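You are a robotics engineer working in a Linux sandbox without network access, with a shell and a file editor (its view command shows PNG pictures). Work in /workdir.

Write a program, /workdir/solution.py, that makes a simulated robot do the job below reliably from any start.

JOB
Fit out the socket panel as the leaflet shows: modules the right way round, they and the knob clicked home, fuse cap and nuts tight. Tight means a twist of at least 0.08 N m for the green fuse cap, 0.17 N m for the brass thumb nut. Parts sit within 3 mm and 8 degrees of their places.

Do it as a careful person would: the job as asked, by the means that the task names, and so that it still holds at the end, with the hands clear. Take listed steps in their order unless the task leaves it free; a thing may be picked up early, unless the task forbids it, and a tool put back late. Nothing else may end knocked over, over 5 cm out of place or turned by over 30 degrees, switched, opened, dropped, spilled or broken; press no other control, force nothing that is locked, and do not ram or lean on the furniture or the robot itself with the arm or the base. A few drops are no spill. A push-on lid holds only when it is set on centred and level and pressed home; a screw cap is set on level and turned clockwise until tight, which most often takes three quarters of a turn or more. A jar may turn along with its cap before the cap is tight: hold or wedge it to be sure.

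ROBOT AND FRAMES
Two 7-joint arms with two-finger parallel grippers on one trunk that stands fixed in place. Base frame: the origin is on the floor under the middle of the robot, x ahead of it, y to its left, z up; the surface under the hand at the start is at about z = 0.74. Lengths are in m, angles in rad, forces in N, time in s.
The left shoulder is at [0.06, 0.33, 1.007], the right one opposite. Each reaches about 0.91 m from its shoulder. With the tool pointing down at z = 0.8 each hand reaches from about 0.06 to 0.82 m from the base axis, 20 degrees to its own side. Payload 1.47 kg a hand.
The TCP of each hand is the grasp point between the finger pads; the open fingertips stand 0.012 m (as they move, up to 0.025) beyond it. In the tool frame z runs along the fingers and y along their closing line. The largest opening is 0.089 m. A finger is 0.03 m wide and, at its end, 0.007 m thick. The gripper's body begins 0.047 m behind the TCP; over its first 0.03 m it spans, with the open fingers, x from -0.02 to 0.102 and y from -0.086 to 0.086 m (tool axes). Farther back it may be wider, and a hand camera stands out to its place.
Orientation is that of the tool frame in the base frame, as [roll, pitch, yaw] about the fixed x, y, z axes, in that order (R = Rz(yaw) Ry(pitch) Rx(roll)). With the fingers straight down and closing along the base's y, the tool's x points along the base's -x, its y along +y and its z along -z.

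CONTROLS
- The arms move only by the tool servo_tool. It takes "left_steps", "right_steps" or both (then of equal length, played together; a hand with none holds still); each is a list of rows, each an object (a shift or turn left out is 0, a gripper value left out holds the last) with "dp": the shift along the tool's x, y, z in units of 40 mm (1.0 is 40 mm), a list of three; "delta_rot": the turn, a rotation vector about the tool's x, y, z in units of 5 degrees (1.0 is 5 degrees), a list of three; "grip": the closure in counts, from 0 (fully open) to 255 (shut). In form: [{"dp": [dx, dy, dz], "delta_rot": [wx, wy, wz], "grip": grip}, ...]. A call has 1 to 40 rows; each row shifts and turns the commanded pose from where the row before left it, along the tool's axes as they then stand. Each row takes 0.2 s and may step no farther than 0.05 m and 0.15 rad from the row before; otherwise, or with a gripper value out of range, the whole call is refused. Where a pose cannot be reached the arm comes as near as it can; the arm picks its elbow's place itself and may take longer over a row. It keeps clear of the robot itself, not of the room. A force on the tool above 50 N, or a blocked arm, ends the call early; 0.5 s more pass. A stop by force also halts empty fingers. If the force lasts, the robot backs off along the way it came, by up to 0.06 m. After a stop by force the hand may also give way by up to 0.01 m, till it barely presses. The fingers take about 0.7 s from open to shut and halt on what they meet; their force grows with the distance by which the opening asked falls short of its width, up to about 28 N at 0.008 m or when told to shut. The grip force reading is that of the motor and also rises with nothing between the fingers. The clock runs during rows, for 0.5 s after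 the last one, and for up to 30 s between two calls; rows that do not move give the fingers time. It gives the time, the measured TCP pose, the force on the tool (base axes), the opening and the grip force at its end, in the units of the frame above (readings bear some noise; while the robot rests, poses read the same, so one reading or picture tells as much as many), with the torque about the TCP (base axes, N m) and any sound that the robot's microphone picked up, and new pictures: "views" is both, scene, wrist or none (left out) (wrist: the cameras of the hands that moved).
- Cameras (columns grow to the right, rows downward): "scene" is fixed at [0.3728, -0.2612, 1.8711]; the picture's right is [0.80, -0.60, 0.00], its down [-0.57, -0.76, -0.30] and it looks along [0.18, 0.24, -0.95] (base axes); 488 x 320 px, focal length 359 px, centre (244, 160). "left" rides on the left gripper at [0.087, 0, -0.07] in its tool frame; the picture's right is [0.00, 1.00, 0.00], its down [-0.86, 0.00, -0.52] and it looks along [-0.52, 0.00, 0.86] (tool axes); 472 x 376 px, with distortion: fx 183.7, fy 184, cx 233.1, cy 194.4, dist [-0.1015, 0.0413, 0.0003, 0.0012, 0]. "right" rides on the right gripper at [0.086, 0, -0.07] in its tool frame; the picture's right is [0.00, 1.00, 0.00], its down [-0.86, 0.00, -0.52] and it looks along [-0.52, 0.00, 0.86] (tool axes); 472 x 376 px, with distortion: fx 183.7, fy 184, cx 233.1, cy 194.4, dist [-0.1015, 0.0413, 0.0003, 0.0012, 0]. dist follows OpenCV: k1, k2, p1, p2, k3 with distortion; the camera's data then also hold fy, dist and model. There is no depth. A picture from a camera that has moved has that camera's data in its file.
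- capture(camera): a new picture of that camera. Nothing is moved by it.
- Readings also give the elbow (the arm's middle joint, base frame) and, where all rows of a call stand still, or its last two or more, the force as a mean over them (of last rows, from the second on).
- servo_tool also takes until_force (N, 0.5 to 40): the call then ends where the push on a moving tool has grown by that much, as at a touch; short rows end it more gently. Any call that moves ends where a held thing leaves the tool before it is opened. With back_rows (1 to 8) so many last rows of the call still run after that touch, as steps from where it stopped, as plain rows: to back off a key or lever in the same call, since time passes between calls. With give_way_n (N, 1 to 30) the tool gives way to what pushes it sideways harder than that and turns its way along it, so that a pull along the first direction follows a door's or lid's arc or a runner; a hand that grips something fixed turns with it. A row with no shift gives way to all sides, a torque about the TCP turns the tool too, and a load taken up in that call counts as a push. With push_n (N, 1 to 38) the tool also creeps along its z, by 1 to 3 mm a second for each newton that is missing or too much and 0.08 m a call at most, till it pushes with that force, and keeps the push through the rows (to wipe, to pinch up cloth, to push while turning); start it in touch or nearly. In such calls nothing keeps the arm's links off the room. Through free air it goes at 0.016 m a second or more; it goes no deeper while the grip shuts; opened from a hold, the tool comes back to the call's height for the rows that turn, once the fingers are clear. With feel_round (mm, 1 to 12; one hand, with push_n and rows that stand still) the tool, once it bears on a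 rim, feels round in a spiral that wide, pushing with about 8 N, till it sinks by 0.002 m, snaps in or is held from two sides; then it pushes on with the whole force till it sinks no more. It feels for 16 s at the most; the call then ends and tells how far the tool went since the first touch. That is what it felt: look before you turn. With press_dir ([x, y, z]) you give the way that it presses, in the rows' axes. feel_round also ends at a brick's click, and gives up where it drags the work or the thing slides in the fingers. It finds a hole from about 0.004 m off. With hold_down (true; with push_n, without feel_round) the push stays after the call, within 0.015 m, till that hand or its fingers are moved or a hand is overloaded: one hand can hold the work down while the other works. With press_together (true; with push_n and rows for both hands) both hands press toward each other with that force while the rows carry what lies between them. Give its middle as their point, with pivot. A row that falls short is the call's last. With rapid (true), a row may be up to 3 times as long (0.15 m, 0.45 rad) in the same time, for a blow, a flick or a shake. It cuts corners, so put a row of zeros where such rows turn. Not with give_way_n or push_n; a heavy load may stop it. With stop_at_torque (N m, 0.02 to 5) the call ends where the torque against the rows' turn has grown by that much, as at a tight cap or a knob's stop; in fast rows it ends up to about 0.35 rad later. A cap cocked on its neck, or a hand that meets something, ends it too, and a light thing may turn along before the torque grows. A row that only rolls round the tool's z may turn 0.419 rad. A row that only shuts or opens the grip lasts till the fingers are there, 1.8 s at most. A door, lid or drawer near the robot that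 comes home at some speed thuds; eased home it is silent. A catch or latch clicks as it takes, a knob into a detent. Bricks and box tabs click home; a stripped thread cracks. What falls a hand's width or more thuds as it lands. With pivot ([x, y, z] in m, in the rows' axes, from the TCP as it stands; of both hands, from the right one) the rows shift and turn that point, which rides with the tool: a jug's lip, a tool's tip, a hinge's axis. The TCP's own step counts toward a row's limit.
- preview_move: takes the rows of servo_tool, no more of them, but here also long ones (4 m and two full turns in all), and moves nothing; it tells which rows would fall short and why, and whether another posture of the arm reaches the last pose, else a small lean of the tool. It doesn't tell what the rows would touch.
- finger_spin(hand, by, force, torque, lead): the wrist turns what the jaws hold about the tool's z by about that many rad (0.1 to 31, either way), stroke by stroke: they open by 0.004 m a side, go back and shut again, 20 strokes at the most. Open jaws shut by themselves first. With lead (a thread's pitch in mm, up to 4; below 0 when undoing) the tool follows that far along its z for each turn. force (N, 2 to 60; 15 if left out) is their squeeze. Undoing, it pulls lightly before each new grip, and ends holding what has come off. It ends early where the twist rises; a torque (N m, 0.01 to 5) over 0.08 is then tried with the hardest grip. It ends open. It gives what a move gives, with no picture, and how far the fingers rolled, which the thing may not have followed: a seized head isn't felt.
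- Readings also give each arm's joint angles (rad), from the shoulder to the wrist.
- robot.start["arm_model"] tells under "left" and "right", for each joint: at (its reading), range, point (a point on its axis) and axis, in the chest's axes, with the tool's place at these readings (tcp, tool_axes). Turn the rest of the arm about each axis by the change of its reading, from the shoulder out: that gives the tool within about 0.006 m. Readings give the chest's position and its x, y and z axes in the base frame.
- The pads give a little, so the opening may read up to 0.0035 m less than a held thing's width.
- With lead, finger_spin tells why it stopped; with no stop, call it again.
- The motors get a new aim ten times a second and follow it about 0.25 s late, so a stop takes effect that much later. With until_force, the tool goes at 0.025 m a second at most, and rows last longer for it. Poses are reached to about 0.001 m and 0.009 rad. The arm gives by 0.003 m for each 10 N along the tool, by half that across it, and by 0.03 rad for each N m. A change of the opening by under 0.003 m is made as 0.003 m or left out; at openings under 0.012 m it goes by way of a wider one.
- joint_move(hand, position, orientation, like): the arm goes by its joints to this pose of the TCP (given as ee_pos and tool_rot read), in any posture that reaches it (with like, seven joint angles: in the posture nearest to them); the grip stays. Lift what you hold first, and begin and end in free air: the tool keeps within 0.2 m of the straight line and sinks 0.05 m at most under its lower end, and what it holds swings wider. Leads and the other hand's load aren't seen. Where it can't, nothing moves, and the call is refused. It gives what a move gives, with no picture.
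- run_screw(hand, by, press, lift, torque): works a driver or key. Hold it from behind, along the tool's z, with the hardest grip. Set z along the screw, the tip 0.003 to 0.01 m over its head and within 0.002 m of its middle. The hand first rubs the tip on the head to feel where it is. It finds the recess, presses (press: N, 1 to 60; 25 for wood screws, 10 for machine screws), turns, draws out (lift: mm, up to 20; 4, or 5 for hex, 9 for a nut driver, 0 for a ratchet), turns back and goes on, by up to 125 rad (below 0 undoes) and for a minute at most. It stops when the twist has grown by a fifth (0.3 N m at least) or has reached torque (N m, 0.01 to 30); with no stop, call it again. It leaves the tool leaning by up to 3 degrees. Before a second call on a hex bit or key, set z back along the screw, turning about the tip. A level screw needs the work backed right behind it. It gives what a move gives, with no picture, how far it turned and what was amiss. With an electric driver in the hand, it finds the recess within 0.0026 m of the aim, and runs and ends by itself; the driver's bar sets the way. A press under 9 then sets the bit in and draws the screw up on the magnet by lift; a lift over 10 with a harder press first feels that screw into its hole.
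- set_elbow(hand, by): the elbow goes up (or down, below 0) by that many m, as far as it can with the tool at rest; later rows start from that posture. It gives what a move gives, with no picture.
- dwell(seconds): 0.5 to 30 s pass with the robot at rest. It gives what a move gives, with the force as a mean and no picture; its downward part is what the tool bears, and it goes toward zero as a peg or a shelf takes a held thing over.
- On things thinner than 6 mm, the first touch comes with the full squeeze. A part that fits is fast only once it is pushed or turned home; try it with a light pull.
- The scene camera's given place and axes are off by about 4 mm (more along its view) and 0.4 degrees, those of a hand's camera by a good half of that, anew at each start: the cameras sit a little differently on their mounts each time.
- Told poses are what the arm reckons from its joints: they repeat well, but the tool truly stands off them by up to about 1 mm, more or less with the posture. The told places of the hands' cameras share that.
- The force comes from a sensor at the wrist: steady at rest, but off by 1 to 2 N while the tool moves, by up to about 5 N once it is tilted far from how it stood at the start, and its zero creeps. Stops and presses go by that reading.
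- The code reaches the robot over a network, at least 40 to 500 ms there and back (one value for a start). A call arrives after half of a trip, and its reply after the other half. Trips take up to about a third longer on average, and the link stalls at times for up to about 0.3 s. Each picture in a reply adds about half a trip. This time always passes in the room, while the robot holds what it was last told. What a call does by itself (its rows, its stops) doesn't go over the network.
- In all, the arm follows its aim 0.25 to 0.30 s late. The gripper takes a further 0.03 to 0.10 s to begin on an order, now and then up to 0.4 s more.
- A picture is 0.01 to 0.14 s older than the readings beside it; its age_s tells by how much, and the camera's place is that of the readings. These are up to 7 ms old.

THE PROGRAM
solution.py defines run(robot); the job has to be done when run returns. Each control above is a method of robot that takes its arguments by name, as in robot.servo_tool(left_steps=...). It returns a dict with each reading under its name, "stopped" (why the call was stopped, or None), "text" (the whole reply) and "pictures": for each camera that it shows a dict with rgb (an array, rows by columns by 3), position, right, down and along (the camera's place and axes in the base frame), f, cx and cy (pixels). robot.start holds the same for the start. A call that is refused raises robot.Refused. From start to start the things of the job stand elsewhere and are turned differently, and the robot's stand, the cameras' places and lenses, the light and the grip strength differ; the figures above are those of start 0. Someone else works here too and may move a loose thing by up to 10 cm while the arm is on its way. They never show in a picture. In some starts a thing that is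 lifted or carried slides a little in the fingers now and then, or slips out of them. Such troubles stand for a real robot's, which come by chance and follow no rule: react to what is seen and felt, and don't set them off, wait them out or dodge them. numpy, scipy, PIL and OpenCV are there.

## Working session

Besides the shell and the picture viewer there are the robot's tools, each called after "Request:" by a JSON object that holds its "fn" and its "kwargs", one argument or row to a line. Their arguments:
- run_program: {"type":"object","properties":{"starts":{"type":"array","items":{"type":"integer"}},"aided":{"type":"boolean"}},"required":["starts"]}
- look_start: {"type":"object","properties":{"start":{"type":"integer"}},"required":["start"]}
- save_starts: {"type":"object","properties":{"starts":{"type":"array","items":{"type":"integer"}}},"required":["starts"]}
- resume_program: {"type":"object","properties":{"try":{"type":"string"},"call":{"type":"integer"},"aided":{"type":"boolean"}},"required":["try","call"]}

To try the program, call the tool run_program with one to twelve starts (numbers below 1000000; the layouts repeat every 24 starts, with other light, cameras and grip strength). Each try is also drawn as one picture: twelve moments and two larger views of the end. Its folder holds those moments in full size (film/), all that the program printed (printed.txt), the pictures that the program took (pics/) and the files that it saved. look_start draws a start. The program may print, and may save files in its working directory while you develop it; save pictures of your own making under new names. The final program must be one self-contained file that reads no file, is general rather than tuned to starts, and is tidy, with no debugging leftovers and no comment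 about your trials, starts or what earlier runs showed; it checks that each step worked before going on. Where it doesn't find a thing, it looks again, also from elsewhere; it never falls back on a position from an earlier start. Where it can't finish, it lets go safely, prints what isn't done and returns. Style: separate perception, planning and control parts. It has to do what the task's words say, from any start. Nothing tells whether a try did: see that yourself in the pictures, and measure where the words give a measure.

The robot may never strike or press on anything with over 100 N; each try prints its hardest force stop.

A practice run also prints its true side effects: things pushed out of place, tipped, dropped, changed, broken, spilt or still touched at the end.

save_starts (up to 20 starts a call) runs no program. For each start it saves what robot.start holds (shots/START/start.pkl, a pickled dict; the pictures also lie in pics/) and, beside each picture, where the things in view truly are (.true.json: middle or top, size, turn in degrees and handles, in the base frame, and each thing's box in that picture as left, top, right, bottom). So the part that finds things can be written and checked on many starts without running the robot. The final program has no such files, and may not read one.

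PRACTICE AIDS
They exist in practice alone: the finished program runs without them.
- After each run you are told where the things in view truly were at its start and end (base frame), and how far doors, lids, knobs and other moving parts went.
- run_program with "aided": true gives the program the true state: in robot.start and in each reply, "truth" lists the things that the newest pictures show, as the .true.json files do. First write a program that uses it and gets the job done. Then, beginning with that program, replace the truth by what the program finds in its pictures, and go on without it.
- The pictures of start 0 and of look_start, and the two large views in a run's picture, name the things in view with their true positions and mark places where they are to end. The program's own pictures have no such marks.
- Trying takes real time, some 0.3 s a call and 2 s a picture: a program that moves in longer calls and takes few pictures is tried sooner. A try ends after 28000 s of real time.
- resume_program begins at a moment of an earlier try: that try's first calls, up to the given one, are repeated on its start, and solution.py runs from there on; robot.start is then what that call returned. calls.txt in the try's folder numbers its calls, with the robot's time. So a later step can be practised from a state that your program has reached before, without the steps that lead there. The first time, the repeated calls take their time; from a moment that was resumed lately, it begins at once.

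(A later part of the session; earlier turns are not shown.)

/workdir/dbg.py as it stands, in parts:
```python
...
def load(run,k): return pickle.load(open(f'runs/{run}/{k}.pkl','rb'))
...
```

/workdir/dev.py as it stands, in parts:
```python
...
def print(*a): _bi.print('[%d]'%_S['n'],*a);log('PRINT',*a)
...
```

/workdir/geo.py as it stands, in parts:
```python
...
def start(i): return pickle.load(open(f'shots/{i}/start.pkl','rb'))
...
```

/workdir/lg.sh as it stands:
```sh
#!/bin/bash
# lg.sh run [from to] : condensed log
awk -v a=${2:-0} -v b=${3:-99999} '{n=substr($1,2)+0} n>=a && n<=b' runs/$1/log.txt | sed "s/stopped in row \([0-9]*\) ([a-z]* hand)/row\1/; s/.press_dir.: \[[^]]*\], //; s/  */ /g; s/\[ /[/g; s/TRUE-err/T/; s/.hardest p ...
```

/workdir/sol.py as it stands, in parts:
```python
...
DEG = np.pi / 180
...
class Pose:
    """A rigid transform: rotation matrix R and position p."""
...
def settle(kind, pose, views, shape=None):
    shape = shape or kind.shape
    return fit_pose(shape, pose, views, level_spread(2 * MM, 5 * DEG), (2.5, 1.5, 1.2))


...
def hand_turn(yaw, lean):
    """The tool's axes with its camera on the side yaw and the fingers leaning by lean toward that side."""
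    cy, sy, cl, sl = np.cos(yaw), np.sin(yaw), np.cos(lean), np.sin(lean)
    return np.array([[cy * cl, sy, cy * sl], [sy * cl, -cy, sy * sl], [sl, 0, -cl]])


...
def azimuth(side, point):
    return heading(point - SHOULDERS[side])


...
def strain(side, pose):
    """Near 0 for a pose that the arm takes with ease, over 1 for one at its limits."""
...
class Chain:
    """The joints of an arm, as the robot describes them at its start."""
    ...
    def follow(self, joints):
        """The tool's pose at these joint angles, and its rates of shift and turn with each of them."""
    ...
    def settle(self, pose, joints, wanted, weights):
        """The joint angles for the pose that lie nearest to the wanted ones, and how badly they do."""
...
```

```bash
cd /workdir && ./lg.sh 014_start0 1404 1650 | grep -v " view " | cut -c1-230
```

```text
1404 ===== the thumb nut at -190 mm in the narrow row real 2002
1404 PLAN right (774.9 -280.2 769.0 tw-30 ln10) w25/39 -> (340.6 36.9 769.0 tw60 ln10) relay 1.14
1408 AGAIN True 0.63/0.89 d[0.1 0.4 0. ] r[0.0, 0.0, 0.0] T [-1. 1.5 0.5] yaw 20.0 tilt 0 foot 0.74
1410 r 5 {uf: 5} p [775.1 -279.7 768.8] F [0.3 0.3 -0.3] w39.2 
1416 HELD 0.51 tool d [-0.1 -0.2 -0. ] r [-0. -0. -0.] T [-1.1 -0.3 -0. ] yaw 111.0 tilt 0 foot 0.769
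1418 r 8 {uf: 3} p [340.9 37.6 768.9] F [0. 0.1 -0.2] w24.8 [row7: TOUCH]
1420 PLAN right (342.4 40.6 768.3 tw60 ln0) w25/39 -> (529.4 -219.4 806.3 tw15 ln0) SEATS 0.01
1423 AGAIN True 0.68/0.92 d[0.1 0.7 0. ] r[0.0, 0.0, 0.0] T [-1.5 0.2 0.5] yaw 111.0 tilt 0 foot 0.74
1425 r 4 {uf: 5} p [343. 40.9 767.6] F [0. 0.4 -0.5] w39.6 
1428 r 2 p [342.8 41. 800.9] F [0.3 0.2 -0.4] w0.0 [row1: the held thing left the tool]
1428 PRINT Trying again: the right arm was row1: the held thing left the tool.
1432 SEARCHED thumb nut [(0.60, array([888.4, -337.8, 746.5])), (0.57, array([789.1, -390. , 746.5])), (0.49, array([865.5, -424.2, 746.5])), (0.43, array([342.9, 40.8, 746.5]))]
1432 PLAN right (785.6 -390.1 769.0 tw0 ln10) w25/39 -> (400.6 116.9 769.0 tw60 ln10) relay 1.20
1435 AGAIN True 0.62/0.89 d[0.5 0.3 0. ] r[0.0, 0.0, 0.0] 
1439 r 5 {uf: 5} p [786.1 -389.6 768.6] F [0.2 0.4 -0.1] w38.8 
1445 HELD 0.44 tool d [0.8 -0.1 0. ] r [-0. 0. -0.] 
1447 r 8 {uf: 3} p [400.5 116.7 770.2] F [0. 0.2 0. ] w24.0 [row6: TOUCH]
1449 PLAN right (402.6 120.3 768.3 tw60 ln0) w25/39 -> (529.4 -219.4 806.3 tw15 ln0) SEATS 0.02
1452 AGAIN True 0.69/0.87 d[-0.7 -0.7 0. ] r[0.0, 0.0, 0.0] 
1454 r 4 {uf: 5} p [401.9 119.6 768.9] F [0.2 0.3 -0.4] w39.6 
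1460 HELD 0.47 tool d [-0.3 -0.1 -0. ] r [0. -0. -0.] 
1460 PANEL [-0.5 0.1 0. ] 0.02
1462 r 10 {uf: 4} p [529.2 -219.3 814.9] F [-0.1 0.1 -0.1] w24.0 [row6: TOUCH]
1462 OFFERED d[0.1 0.1 7.9] r[0.14, 0.27, -0.16]
1463 r 5 {push_n: 10, feel_round: 4} p [527.9 -219.6 811.1] F [0.4 0.1 0.4] w24.0 [the right went: [-0.0008, -0.0003, -0.0005], row5: SANK]
1464 finge r 0 {by: 25, lead: 1, torque: 0.26} p [528.1 -219.6 808.7] F [0.3 0.2 -0.5] w37.6 [fingers rolled: 19.199, strokes: 7]
1465 finge r 0 {by: 25, lead: 1, torque: 0.26} p [528.2 -219.8 807.4] F [0.4 0.2 -0.2] w37.6 [fingers rolled: 15.708, strokes: 6]
1466 finge r 0 {by: 25, lead: 1, torque: 0.26} p [528.3 -219.9 807.1] F [0.5 0.6 -0.4] w37.6 [fingers rolled: 2.321, strokes: 3, stopped: the twist at the wrist rose to the torque asked for]
1467 ===== the thumb nut at -190 mm in the wide row real 2257
1467 PLAN right (881.1 -341.9 769.3 tw30 ln50) w25/39 -> (348.4 -126.0 769.3 tw135 ln50) relay 1.75
1471 AGAIN True 0.73/0.73 d[0.4 0.2 0. ] r[0.0, 0.0, 0.0] 
1473 r 5 {uf: 5} p [882. -341.5 769.1] F [-0.2 0.7 0.2] w37.6 
1479 HELD 0.64 tool d [-0.8 -0.1 -0. ] r [-0. 0. -0.] 
1481 r 7 {uf: 3} p [347.8 -125.4 769.8] F [0.2 -0.2 -1.1] w24.4 [row7: TOUCH]
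1483 PLAN right (342.4 -120.1 768.3 tw30 ln-0) w25/39 -> (596.4 -219.2 806.3 tw90 ln-0) SEATS 0.08
1488 AGAIN True 0.70/0.89 d[-0.8 0.3 0. ] r[0.0, 0.0, 0.0] 
1490 r 4 {uf: 5} p [342.1 -120.2 768.8] F [0.2 0.3 -0.3] w39.6 
1496 HELD 0.47 tool d [-0. -0.3 0. ] r [-0. -0. -0.] 
1496 PANEL [-0.8 0.1 0. ] 0.01
1498 r 10 {uf: 4} p [595.7 -219.2 811.4] F [0. 0.1 -0.2] w24.4 [row7: TOUCH]
1498 OFFERED d[-0.1 -0.3 4.7] r[0.11, -0.09, -0.27]
1499 r 5 {push_n: 10, feel_round: 4} p [595.4 -219.2 810.8] F [0.9 0.7 0.1] w24.4 [the right went: [-0.0004, -0.0002, -0.0009], row5: SANK]
1500 finge r 0 {by: 25, lead: 1, torque: 0.26} p [595.3 -219.3 808.8] F [0.3 0.4 -0.4] w37.6 [fingers rolled: 20.42, strokes: 7]
1501 finge r 0 {by: 25, lead: 1, torque: 0.26} p [595.6 -219.4 809. ] F [0. 0.2 -0.5] w57.6 [fingers rolled: 15.708, strokes: 6]
1502 finge r 0 {by: 25, lead: 1, torque: 0.26} p [595.4 -218.9 810. ] F [-0.1 0.3 -0.6] w37.6 [fingers rolled: 1.484, strokes: 3, stopped: the twist at the wrist rose to the torque asked for]
1503 PRINT SKIP the thumb nut at -190 mm in the wide row did not screw down
1504 ===== the thumb nut at 190 mm in the narrow row real 2495
1504 PLAN left (342.9 40.8 768.3 tw-45 ln-0) w25/39 -> (528.4 160.6 806.3 tw-15 ln-0) SEATS 0.01
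1508 AGAIN True 0.68/0.96 d[1. -0.2 0. ] r[0.0, 0.0, 0.0] T [-0.1 0.5 0.5] yaw 108.0 tilt 0 foot 0.74
1510 l 4 {uf: 5} p [344.4 40.8 768.1] F [-0.6 0.4 0.3] w38.8 
1512 l 2 p [343.5 40.4 798.5] F [-0.7 0.6 0.3] w0.0 [row2: the held thing left the tool]
1512 PRINT Trying again: the left arm was row2: the held thing left the tool.
1515 POSTURE-DIFF [49. 2. 0. 128. 20. 46. -85.]
1517 SEARCHED thumb nut [(0.60, array([596.1, -219.6, 812.1])), (0.49, array([865.5, -424.2, 746.5])), (0.41, array([345.1, 38.3, 746.5]))]
1517 PLAN left (345.1 38.3 768.3 tw-75 ln-0) w25/39 -> (528.4 160.6 806.3 tw-15 ln-0) SEATS 0.01
1521 AGAIN True 0.68/0.96 d[0.5 0.7 0. ] r[0.0, 0.0, 0.0] T [0.5 1. 0.5] yaw 127.0 tilt 0 foot 0.74
1523 l 4 {uf: 5} p [346. 38.8 768.4] F [-0.7 0.6 0.1] w38.8 
1526 POSTURE-DIFF [20. 14. -0. 120. -0. 45. 5.]
1527 joint l 0 p [345.6 38.8 823.5] F [-0.3 0.6 -0.1] w0.0 [stopped (left hand): the held thing left the tool]
1527 PRINT Trying again: the left arm was stopped (left hand): the held thing left the tool.
1529 POSTURE-DIFF [48. 2. 0. 128. 20. 46. -85.]
1531 SEARCHED thumb nut [(0.60, array([596.1, -219.6, 812.1])), (0.49, array([865.5, -424.2, 746.5])), (0.67, array([261.3, 29.1, 746.5]))]
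1531 PLAN right (261.3 29.1 768.3 tw61 ln-0) w25/39 -> (528.4 160.6 806.3 tw45 ln0) SEATS 1.52
1534 AGAIN True 0.69/0.93 d[-0.4 -0.1 0. ] r[0.0, 0.0, 0.0] T [-1. -0. 0.5] yaw 125.0 tilt 0 foot 0.74
1536 r 4 {uf: 5} p [260.9 28.6 768.2] F [0.1 0.6 -0.4] w38.8 
1542 HELD 0.46 tool d [0.1 -0.1 -0. ] r [-0. -0. -0.] T [-1.3 -0.2 -0.2] yaw 110.0 tilt 0 foot 0.806
1542 PANEL [-1. -0.3 0. ] -0.03
1544 r 10 {uf: 4} p [528.1 160.4 810.9] F [0. 0.3 -0.1] w24.8 [row8: TOUCH]
1544 OFFERED d[0.8 0.3 4.8] r[0.1, 0.02, 0.14]
1545 r 5 {push_n: 10, feel_round: 4} p [527.5 159.3 810.6] F [-0.2 0.8 -0.3] w24.8 [the right went: [-0.0006, -0.0008, -0.0004], row5: SANK]
1546 finge r 0 {by: 25, lead: 1, torque: 0.26} p [528.1 159.8 808.6] F [-0.1 0.4 -0.4] w37.6 [fingers rolled: 18.675, strokes: 7]
1547 finge r 0 {by: 25, lead: 1, torque: 0.26} p [528. 159.8 806.7] F [-0.1 0.5 -0.5] w37.6 [fingers rolled: 15.708, strokes: 6]
1548 finge r 0 {by: 25, lead: 1, torque: 0.26} p [527.9 159.8 805.7] F [0.1 0.5 -0.5] w36.8 [fingers rolled: 3.613, strokes: 4, stopped: the twist at the wrist rose to the torque asked for]
1549 ===== the thumb nut at 190 mm in the wide row real 2716
1549 PLAN right (596.1 -219.6 832.4 tw15 ln-0) w25/39 -> (342.4 40.0 766.8 tw45 ln-0) relay 1.10
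1552 AGAIN True 0.45/0.63 d[14.4 1.6 0. ] r[0.0, 0.0, 0.0] 
1552 PRINT Trying again: the thumb nut has been moved.
1557 AGAIN True 0.48/0.37 d[-19.8 9.2 0. ] r[0.0, 0.0, 0.0] 
1557 ORIENT True [-0. -0. 1.] [-1. 0.3 -0. ]
1557 PLAN right (590.6 -208.7 832.4 tw-15 ln-0) w25/39 -> (342.4 40.0 766.8 tw45 ln-0) relay 1.11
1560 AGAIN True 0.48/0.65 d[16. -13.8 -0. ] r[0.0, 0.0, 0.0] 
1560 PRINT Trying again: the thumb nut has been moved.
1566 AGAIN True 0.43/0.36 d[-16.8 12.8 -0. ] r[0.0, 0.0, 0.0] 
1566 ORIENT True [-0. -0. 1.] [-1. 0.3 -0. ]
1566 PLAN right (590.0 -209.8 832.4 tw45 ln-0) w25/39 -> (342.4 40.0 766.8 tw45 ln-0) relay 1.11
1571 AGAIN True 0.47/0.58 d[17. 3.7 0. ] r[0.0, 0.0, 0.0] 
1571 PRINT Trying again: the thumb nut has been moved.
1575 AGAIN True 0.51/0.51 d[-19.3 0.3 -0. ] r[0.0, 0.0, 0.0] 
1575 ORIENT True [-0. -0. 1.] [-1. 0.3 -0. ]
1575 PLAN right (588.0 -205.6 832.4 tw-45 ln-0) w25/39 -> (342.4 40.0 766.8 tw45 ln-0) relay 1.11
1579 AGAIN False 0.07/0.01 d[0. 0. 0.] r[0.0, 0.0, 0.0] 
1613 SEARCHED thumb nut [(0.49, array([865.5, -424.2, 746.5]))]
1613 PRINT Trying again: the thumb nut is not where it was.
1614 PLAN right (861.5 -424.2 770.9 tw-1 ln30) w25/39 -> (402.4 76.0 770.9 tw90 ln30) relay 1.32
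1617 AGAIN True 0.65/0.73 d[0.5 0.2 0. ] r[0.0, 0.0, 0.0] 
1619 r 5 {uf: 5} p [862.2 -424.1 771.2] F [0.1 0.6 -0.4] w38.8 
1625 HELD 0.57 tool d [-0.5 -0.1 0. ] r [0. -0. 0.] 
1627 r 7 {uf: 3} p [402.7 77.2 771.4] F [-0.4 -0.1 -0.9] w24.8 [row7: TOUCH]
1629 PLAN left (402.6 80.6 768.3 tw-30 ln-0) w25/39 -> (595.4 160.8 806.3 tw-60 ln-0) SEATS 0.02
1633 AGAIN True 0.71/0.96 d[0.3 0.4 0. ] r[0.0, 0.0, 0.0] 
1635 l 4 {uf: 5} p [402.7 81. 768.4] F [-0.1 0.4 0.1] w38.8 
1641 HELD 0.49 tool d [-0. 0.4 -0. ] r [0. -0. 0.] 
1641 PANEL [-0. 0.1 -0. ] 0.12
1643 l 11 {uf: 4} p [596. 161.6 811.2] F [-0.2 0.7 0.5] w24.4 [row8: TOUCH]
1643 OFFERED d[0.4 0.3 4.9] r[0.05, -0.08, 0.02]
1644 l 5 {push_n: 10, feel_round: 4} p [595.9 161.7 810.5] F [-0.2 0.6 0.8] w24.4 [the left went: [-0.0003, 0.0002, -0.0006], row5: SANK]
1645 finge l 0 {by: 25, lead: 1, torque: 0.26} p [595.7 160.9 808.6] F [-0.1 0.1 0.2] w37.6 [fingers rolled: 18.326, strokes: 7]
1646 finge l 0 {by: 25, lead: 1, torque: 0.26} p [596.1 160.9 807. ] F [-0.4 0.2 0.1] w37.6 [fingers rolled: 15.708, strokes: 6]
1647 finge l 0 {by: 25, lead: 1, torque: 0.26} p [596.3 161.4 806.5] F [-0.7 0.3 -0.2] w37.6 [fingers rolled: 3.875, strokes: 4, stopped: the twist at the wrist rose to the torque asked for]
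1649 PRINT Not fitted: white switch, white switch, white switch, white switch, thumb nut.
```

```bash
cd /workdir && cat > t3.py <<'EOF'
from dbg import *
s=pickle.load(open('shots/0/start.pkl','rb'))
side='right'
c=Chain(s,side,Pose(Rotation.from_euler('xyz',s[side+'_tool_rot']).as_matrix(),s[side+'_ee_pos']))
W=np.array([0.01, 0.01, 1, 0.01, 0.35, 0.01, 0.12])
for p in ((.40,-.04,.766),(.40,.08,.766)):
  print(p,'az',azimuth(side,np.array(p))/DEG)
  for y in range(-180,180,20):
    P=Pose(hand_turn(y*DEG,72*DEG),p);out=[]
    for pitch in (1,-.7):
        R=[]
        for b in (0,-1.2,1.2):
            for r in (-2.5,-1,1,2.5):
                q,cost=c.settle(P,np.array([azimuth(side,P.p),.5,0,1.8,b,pitch,r]),np.zeros(7),W)
                if q[5]*pitch>0: R.append((cost,q))
        if R:
            cost,q=min(R,key=lambda r:r[0]);out.append('%s e%.0f'%(np.degrees(q).round().astype(int),np.linalg.norm(c.follow(q)[0].p-P.p)*1000))
        else: out.append('-')
    print(y,'st %.1f'%strain(side,P),*out)
EOF
python t3.py; Q=1 ALL=1 ./lg.sh 014_start0 1228 1234 | cut -c1-150;  Q=1 ALL=1 ./lg.sh 014_start0 1246 1259 | cut -c1-150
```

```text
(0.4, -0.04, 0.766) az 40.46222749209335
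-180 st 5.2 [  24   70    3   58   26  119 -156] e0 [  13   76   25   68 -168  -88   32] e86
-160 st 26.9 [  30   89   10   23   10  138 -160] e2 [  28   70    8   73 -168  -88   14] e116
-140 st 65.4 [  32   90   39   23  -29  142 -168] e13 [ 31  70  16  75 168 -88  11] e128
-120 st 28.3 [ 51  89 -12  23  -8 139 160] e3 [ 52  70  -7  73 168 -88 -13] e117
-100 st 5.8 [ 57  71  -3  57 -25 119 156] e0 [ 67  76 -25  68 168 -88 -31] e88
-80 st 0.1 [ 64  59  -4  80 -36 104 153] e0 [ 76  83 -36  60 168 -88 -44] e48
-60 st 0.5 [ 69  49  -4  99 -48  90 154] e0 [ 81  91 -44  50 168 -88 -54] e2
-40 st 5.1 [ 72  41  -4 117 -64  78 157] e0 [ 63  71  10  87 108 -88 -19] e0
-20 st 10.7 [ 72  33  -3 132 -85  71 164] e0 [ 68  62   7 112  93 -79  -6] e0
0 st 13.2 [  41   30   23  145 -116   79  168] e0 [ 69  57   3 133  69 -78   9] e0
20 st 19.2 [  23   27   29  155 -148   78  168] e0 [ 65  58  -4 146  39 -88  18] e0
40 st 68.9 [-79 111  47 151 161  43  69] e0 [103  90 -49 151  19 -88  71] e0
60 st 21.5 [  59   27  -29  155  149   78 -168] e0 [ 15  58   5 146 -38 -88 -19] e0
80 st 0.1 [  41   30  -24  146  118   79 -168] e0 [ 12  57  -3 134 -68 -79 -10] e0
100 st 0.0 [   9   33    3  132   87   70 -165] e0 [ 13  61  -7 113 -92 -78   6] e0
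120 st 0.0 [   9   40    4  117   65   78 -158] e0 [  17   70  -10   88 -108  -88   19] e0
140 st 0.0 [  11   49    4  100   49   89 -154] e0 [   0   90   40   50 -164  -88   52] e1
160 st 0.1 [  17   59    4   81   36  103 -153] e0 [   4   84   36   60 -168  -88   45] e46
(0.4, 0.08, 0.766) az 50.33215888165956
-180 st 14.0 [  26   92   39   23    8  123 -131] e15 [  21   83   35   53 -168  -88   44] e108
-160 st 60.0 [  32   89   31   23    2  131 -145] e51 [  30   76   21   60 -168  -88   28] e144
-140 st 98.8 [  42   86   17   23   -3  136 -165] e73 [  47   71   -1   65 -168  -88    5] e167
-120 st 99.6 [ 57  86 -13  23   0 136 167] e74 [ 53  71   2  65 168 -88  -4] e167
-100 st 61.6 [ 68  89 -33  23   0 131 145] e52 [ 70  75 -20  61 168 -88 -28] e145
-80 st 15.2 [ 75  92 -41  23  -6 124 131] e17 [ 79  83 -34  53 168 -88 -44] e109
-60 st 0.5 [ 74  70  -5  61 -44 105 142] e0 [ 84  91 -44  43 168 -88 -55] e66
-40 st 5.1 [ 78  55  -5  88 -57  86 146] e0 [ 83  98 -48  28 166 -88 -62] e21
-20 st 10.7 [ 78  45  -5 108 -76  73 152] e0 [ 71  76  10  72  97 -85 -32] e0
0 st 13.1 [  75   37   -4  124 -100   65  161] e0 [ 74  64   6 104  80 -75 -14] e0
20 st 10.8 [  62   32    3  135 -131   64  168] e0 [ 71  58   2 125  51 -75   2] e0
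40 st 52.3 [  36   31   18  141 -165   65  168] e0 [ 58  57   0 135  18 -83   3] e0
60 st 55.5 [  65   31  -18  141  166   65 -168] e0 [ 43  57   0 135 -17 -83  -3] e0
80 st 0.4 [  39   32   -4  135  132   64 -168] e0 [ 30  58  -2 126 -50 -76  -2] e0
100 st 0.0 [  26   37    3  124  101   65 -161] e0 [ 27  64  -6 105 -79 -74  13] e0
120 st 0.0 [  22   45    5  109   76   73 -152] e0 [ 29  76 -10  73 -97 -85  31] e0
140 st 0.0 [  23   55    5   89   58   86 -146] e0 [  18   98   46   28 -163  -88   62] e19
160 st 0.1 [  26   69    5   62   45  104 -142] e0 [  17   91   44   42 -168  -88   55] e65
1228 l 6 {uf: 5} p [378.7 82.9 770.6] F [-0.2 -0.5 -0.5] w31.6 q [34 8 -1 151 -55 8 -103] 
1229 l 1 p [378.6 83. 770.5] F [-0.2 -0.5 0.2] w18.0 q [34 8 -1 151 -55 8 -103] 
1230 l 2 p [378.4 82.9 800.4] F [-0.4 -0.4 -0.3] w18.0 q [32 1 3 153 -39 12 -117] 
1231 l 7 p [378.2 83.2 930.9] F [-0.2 -0.7 -0.6] w18.0 q [39 -20 2 149 -14 37 -139] 
1232 joint l 0 p [348.1 60.7 856.7] F [0.4 -0.5 -2.1] w18.0 q [9 12 1 145 78 75 -156] 
1233 l 3 p [347.3 61.2 796.4] F [0. 0.1 -1.8] w0.0 q [9 24 1 142 81 73 -165] [row3: the held thing left the tool]
1233 PRINT Trying again: the left arm was row3: the held thing left the tool.
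1234 l 2 p [347.3 61.3 826.6] F [0.4 -0.3 -2. ] w0.0 q [9 17 1 144 80 74 -161] 
1246 l 1 p [344. 32.3 770.1] F [-1.2 -0.8 -0.7] w18.0 q [50 18 2 129 -17 48 -30] 
1247 l 2 p [343.9 33.1 800.2] F [-0.7 -0.5 -0.8] w18.0 q [50 14 2 128 -16 52 -31] 
1248 l 5 p [343.6 32.7 891.2] F [-0.7 -0.5 -0.2] w18.0 q [49 4 4 124 -13 66 -35] 
1249 joint l 0 p [347.6 60.4 821.9] F [0. -0.3 -2. ] w18.0 q [8 19 2 143 80 74 -161] 
1250 l 2 p [347.5 60.3 796.6] F [0.1 -0.1 -1.8] w18.0 q [8 24 2 142 81 73 -165] 
1250 TRIM d[-0.3 -0.1 -0.1] r[-0.01, -0.19, 0.06] -> d[-0.3 -0.1 -0.1] r[-0.01, -0.19, 0.06]
1251 view 251 left
1251 HELD 0.54 tool d [-0.7 0.5 0. ] r [0. 0. 0.] T [-0.3 1.2 -1.3] yaw 69.0 tilt 1 foot 0.771
1252 l 1 p [348.5 60.1 775.4] F [0. -0.1 -1.6] w18.0 q [8 28 3 140 81 72 -167] 
1253 l 7 {uf: 3} p [348.2 60.3 766.1] F [-0.2 -0.9 -1.1] w18.0 q [8 30 3 139 82 72 -169] [row7: TOUCH]
1254 l 1 p [348.2 60.3 766.1] F [-0.1 -0.3 -1.8] w30.0 q [8 30 3 139 82 72 -169] 
1255 l 3 p [347.8 60. 811.5] F [-0.1 0. -2. ] w30.0 q [8 21 3 143 80 73 -163] 
1255 PLAN left (342.4 40.3 783.9 tw-45 ln0) w18/32 -> (528.7 56.1 797.9 tw-30 ln0) SEATS 0.01
1256 l 2 p [348. 60.3 836.9] F [0.1 -0.6 -2.1] w30.0 q [8 16 3 144 79 74 -159] 
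1257 l 1 p [347.9 60.3 836.7] F [0.2 -0.5 -2. ] w32.8 q [8 16 3 144 79 74 -159] 
1258 joint l 0 p [342.8 40.2 889. ] F [-0.5 -0.3 -0.1] w32.8 q [42 -6 4 138 1 49 0] 
1259 l 3 p [342.3 40.2 828.8] F [-0.3 -0.1 -0.4] w32.8 q [42 1 4 141 0 38 1] 
1259 TRIM d[-0.1 -0.1 -0.1] r[-0.02, 0.02, -0.01] -> d[-0.1 -0.1 -0.1] r[-0.02, 0.02, -0.01]
```

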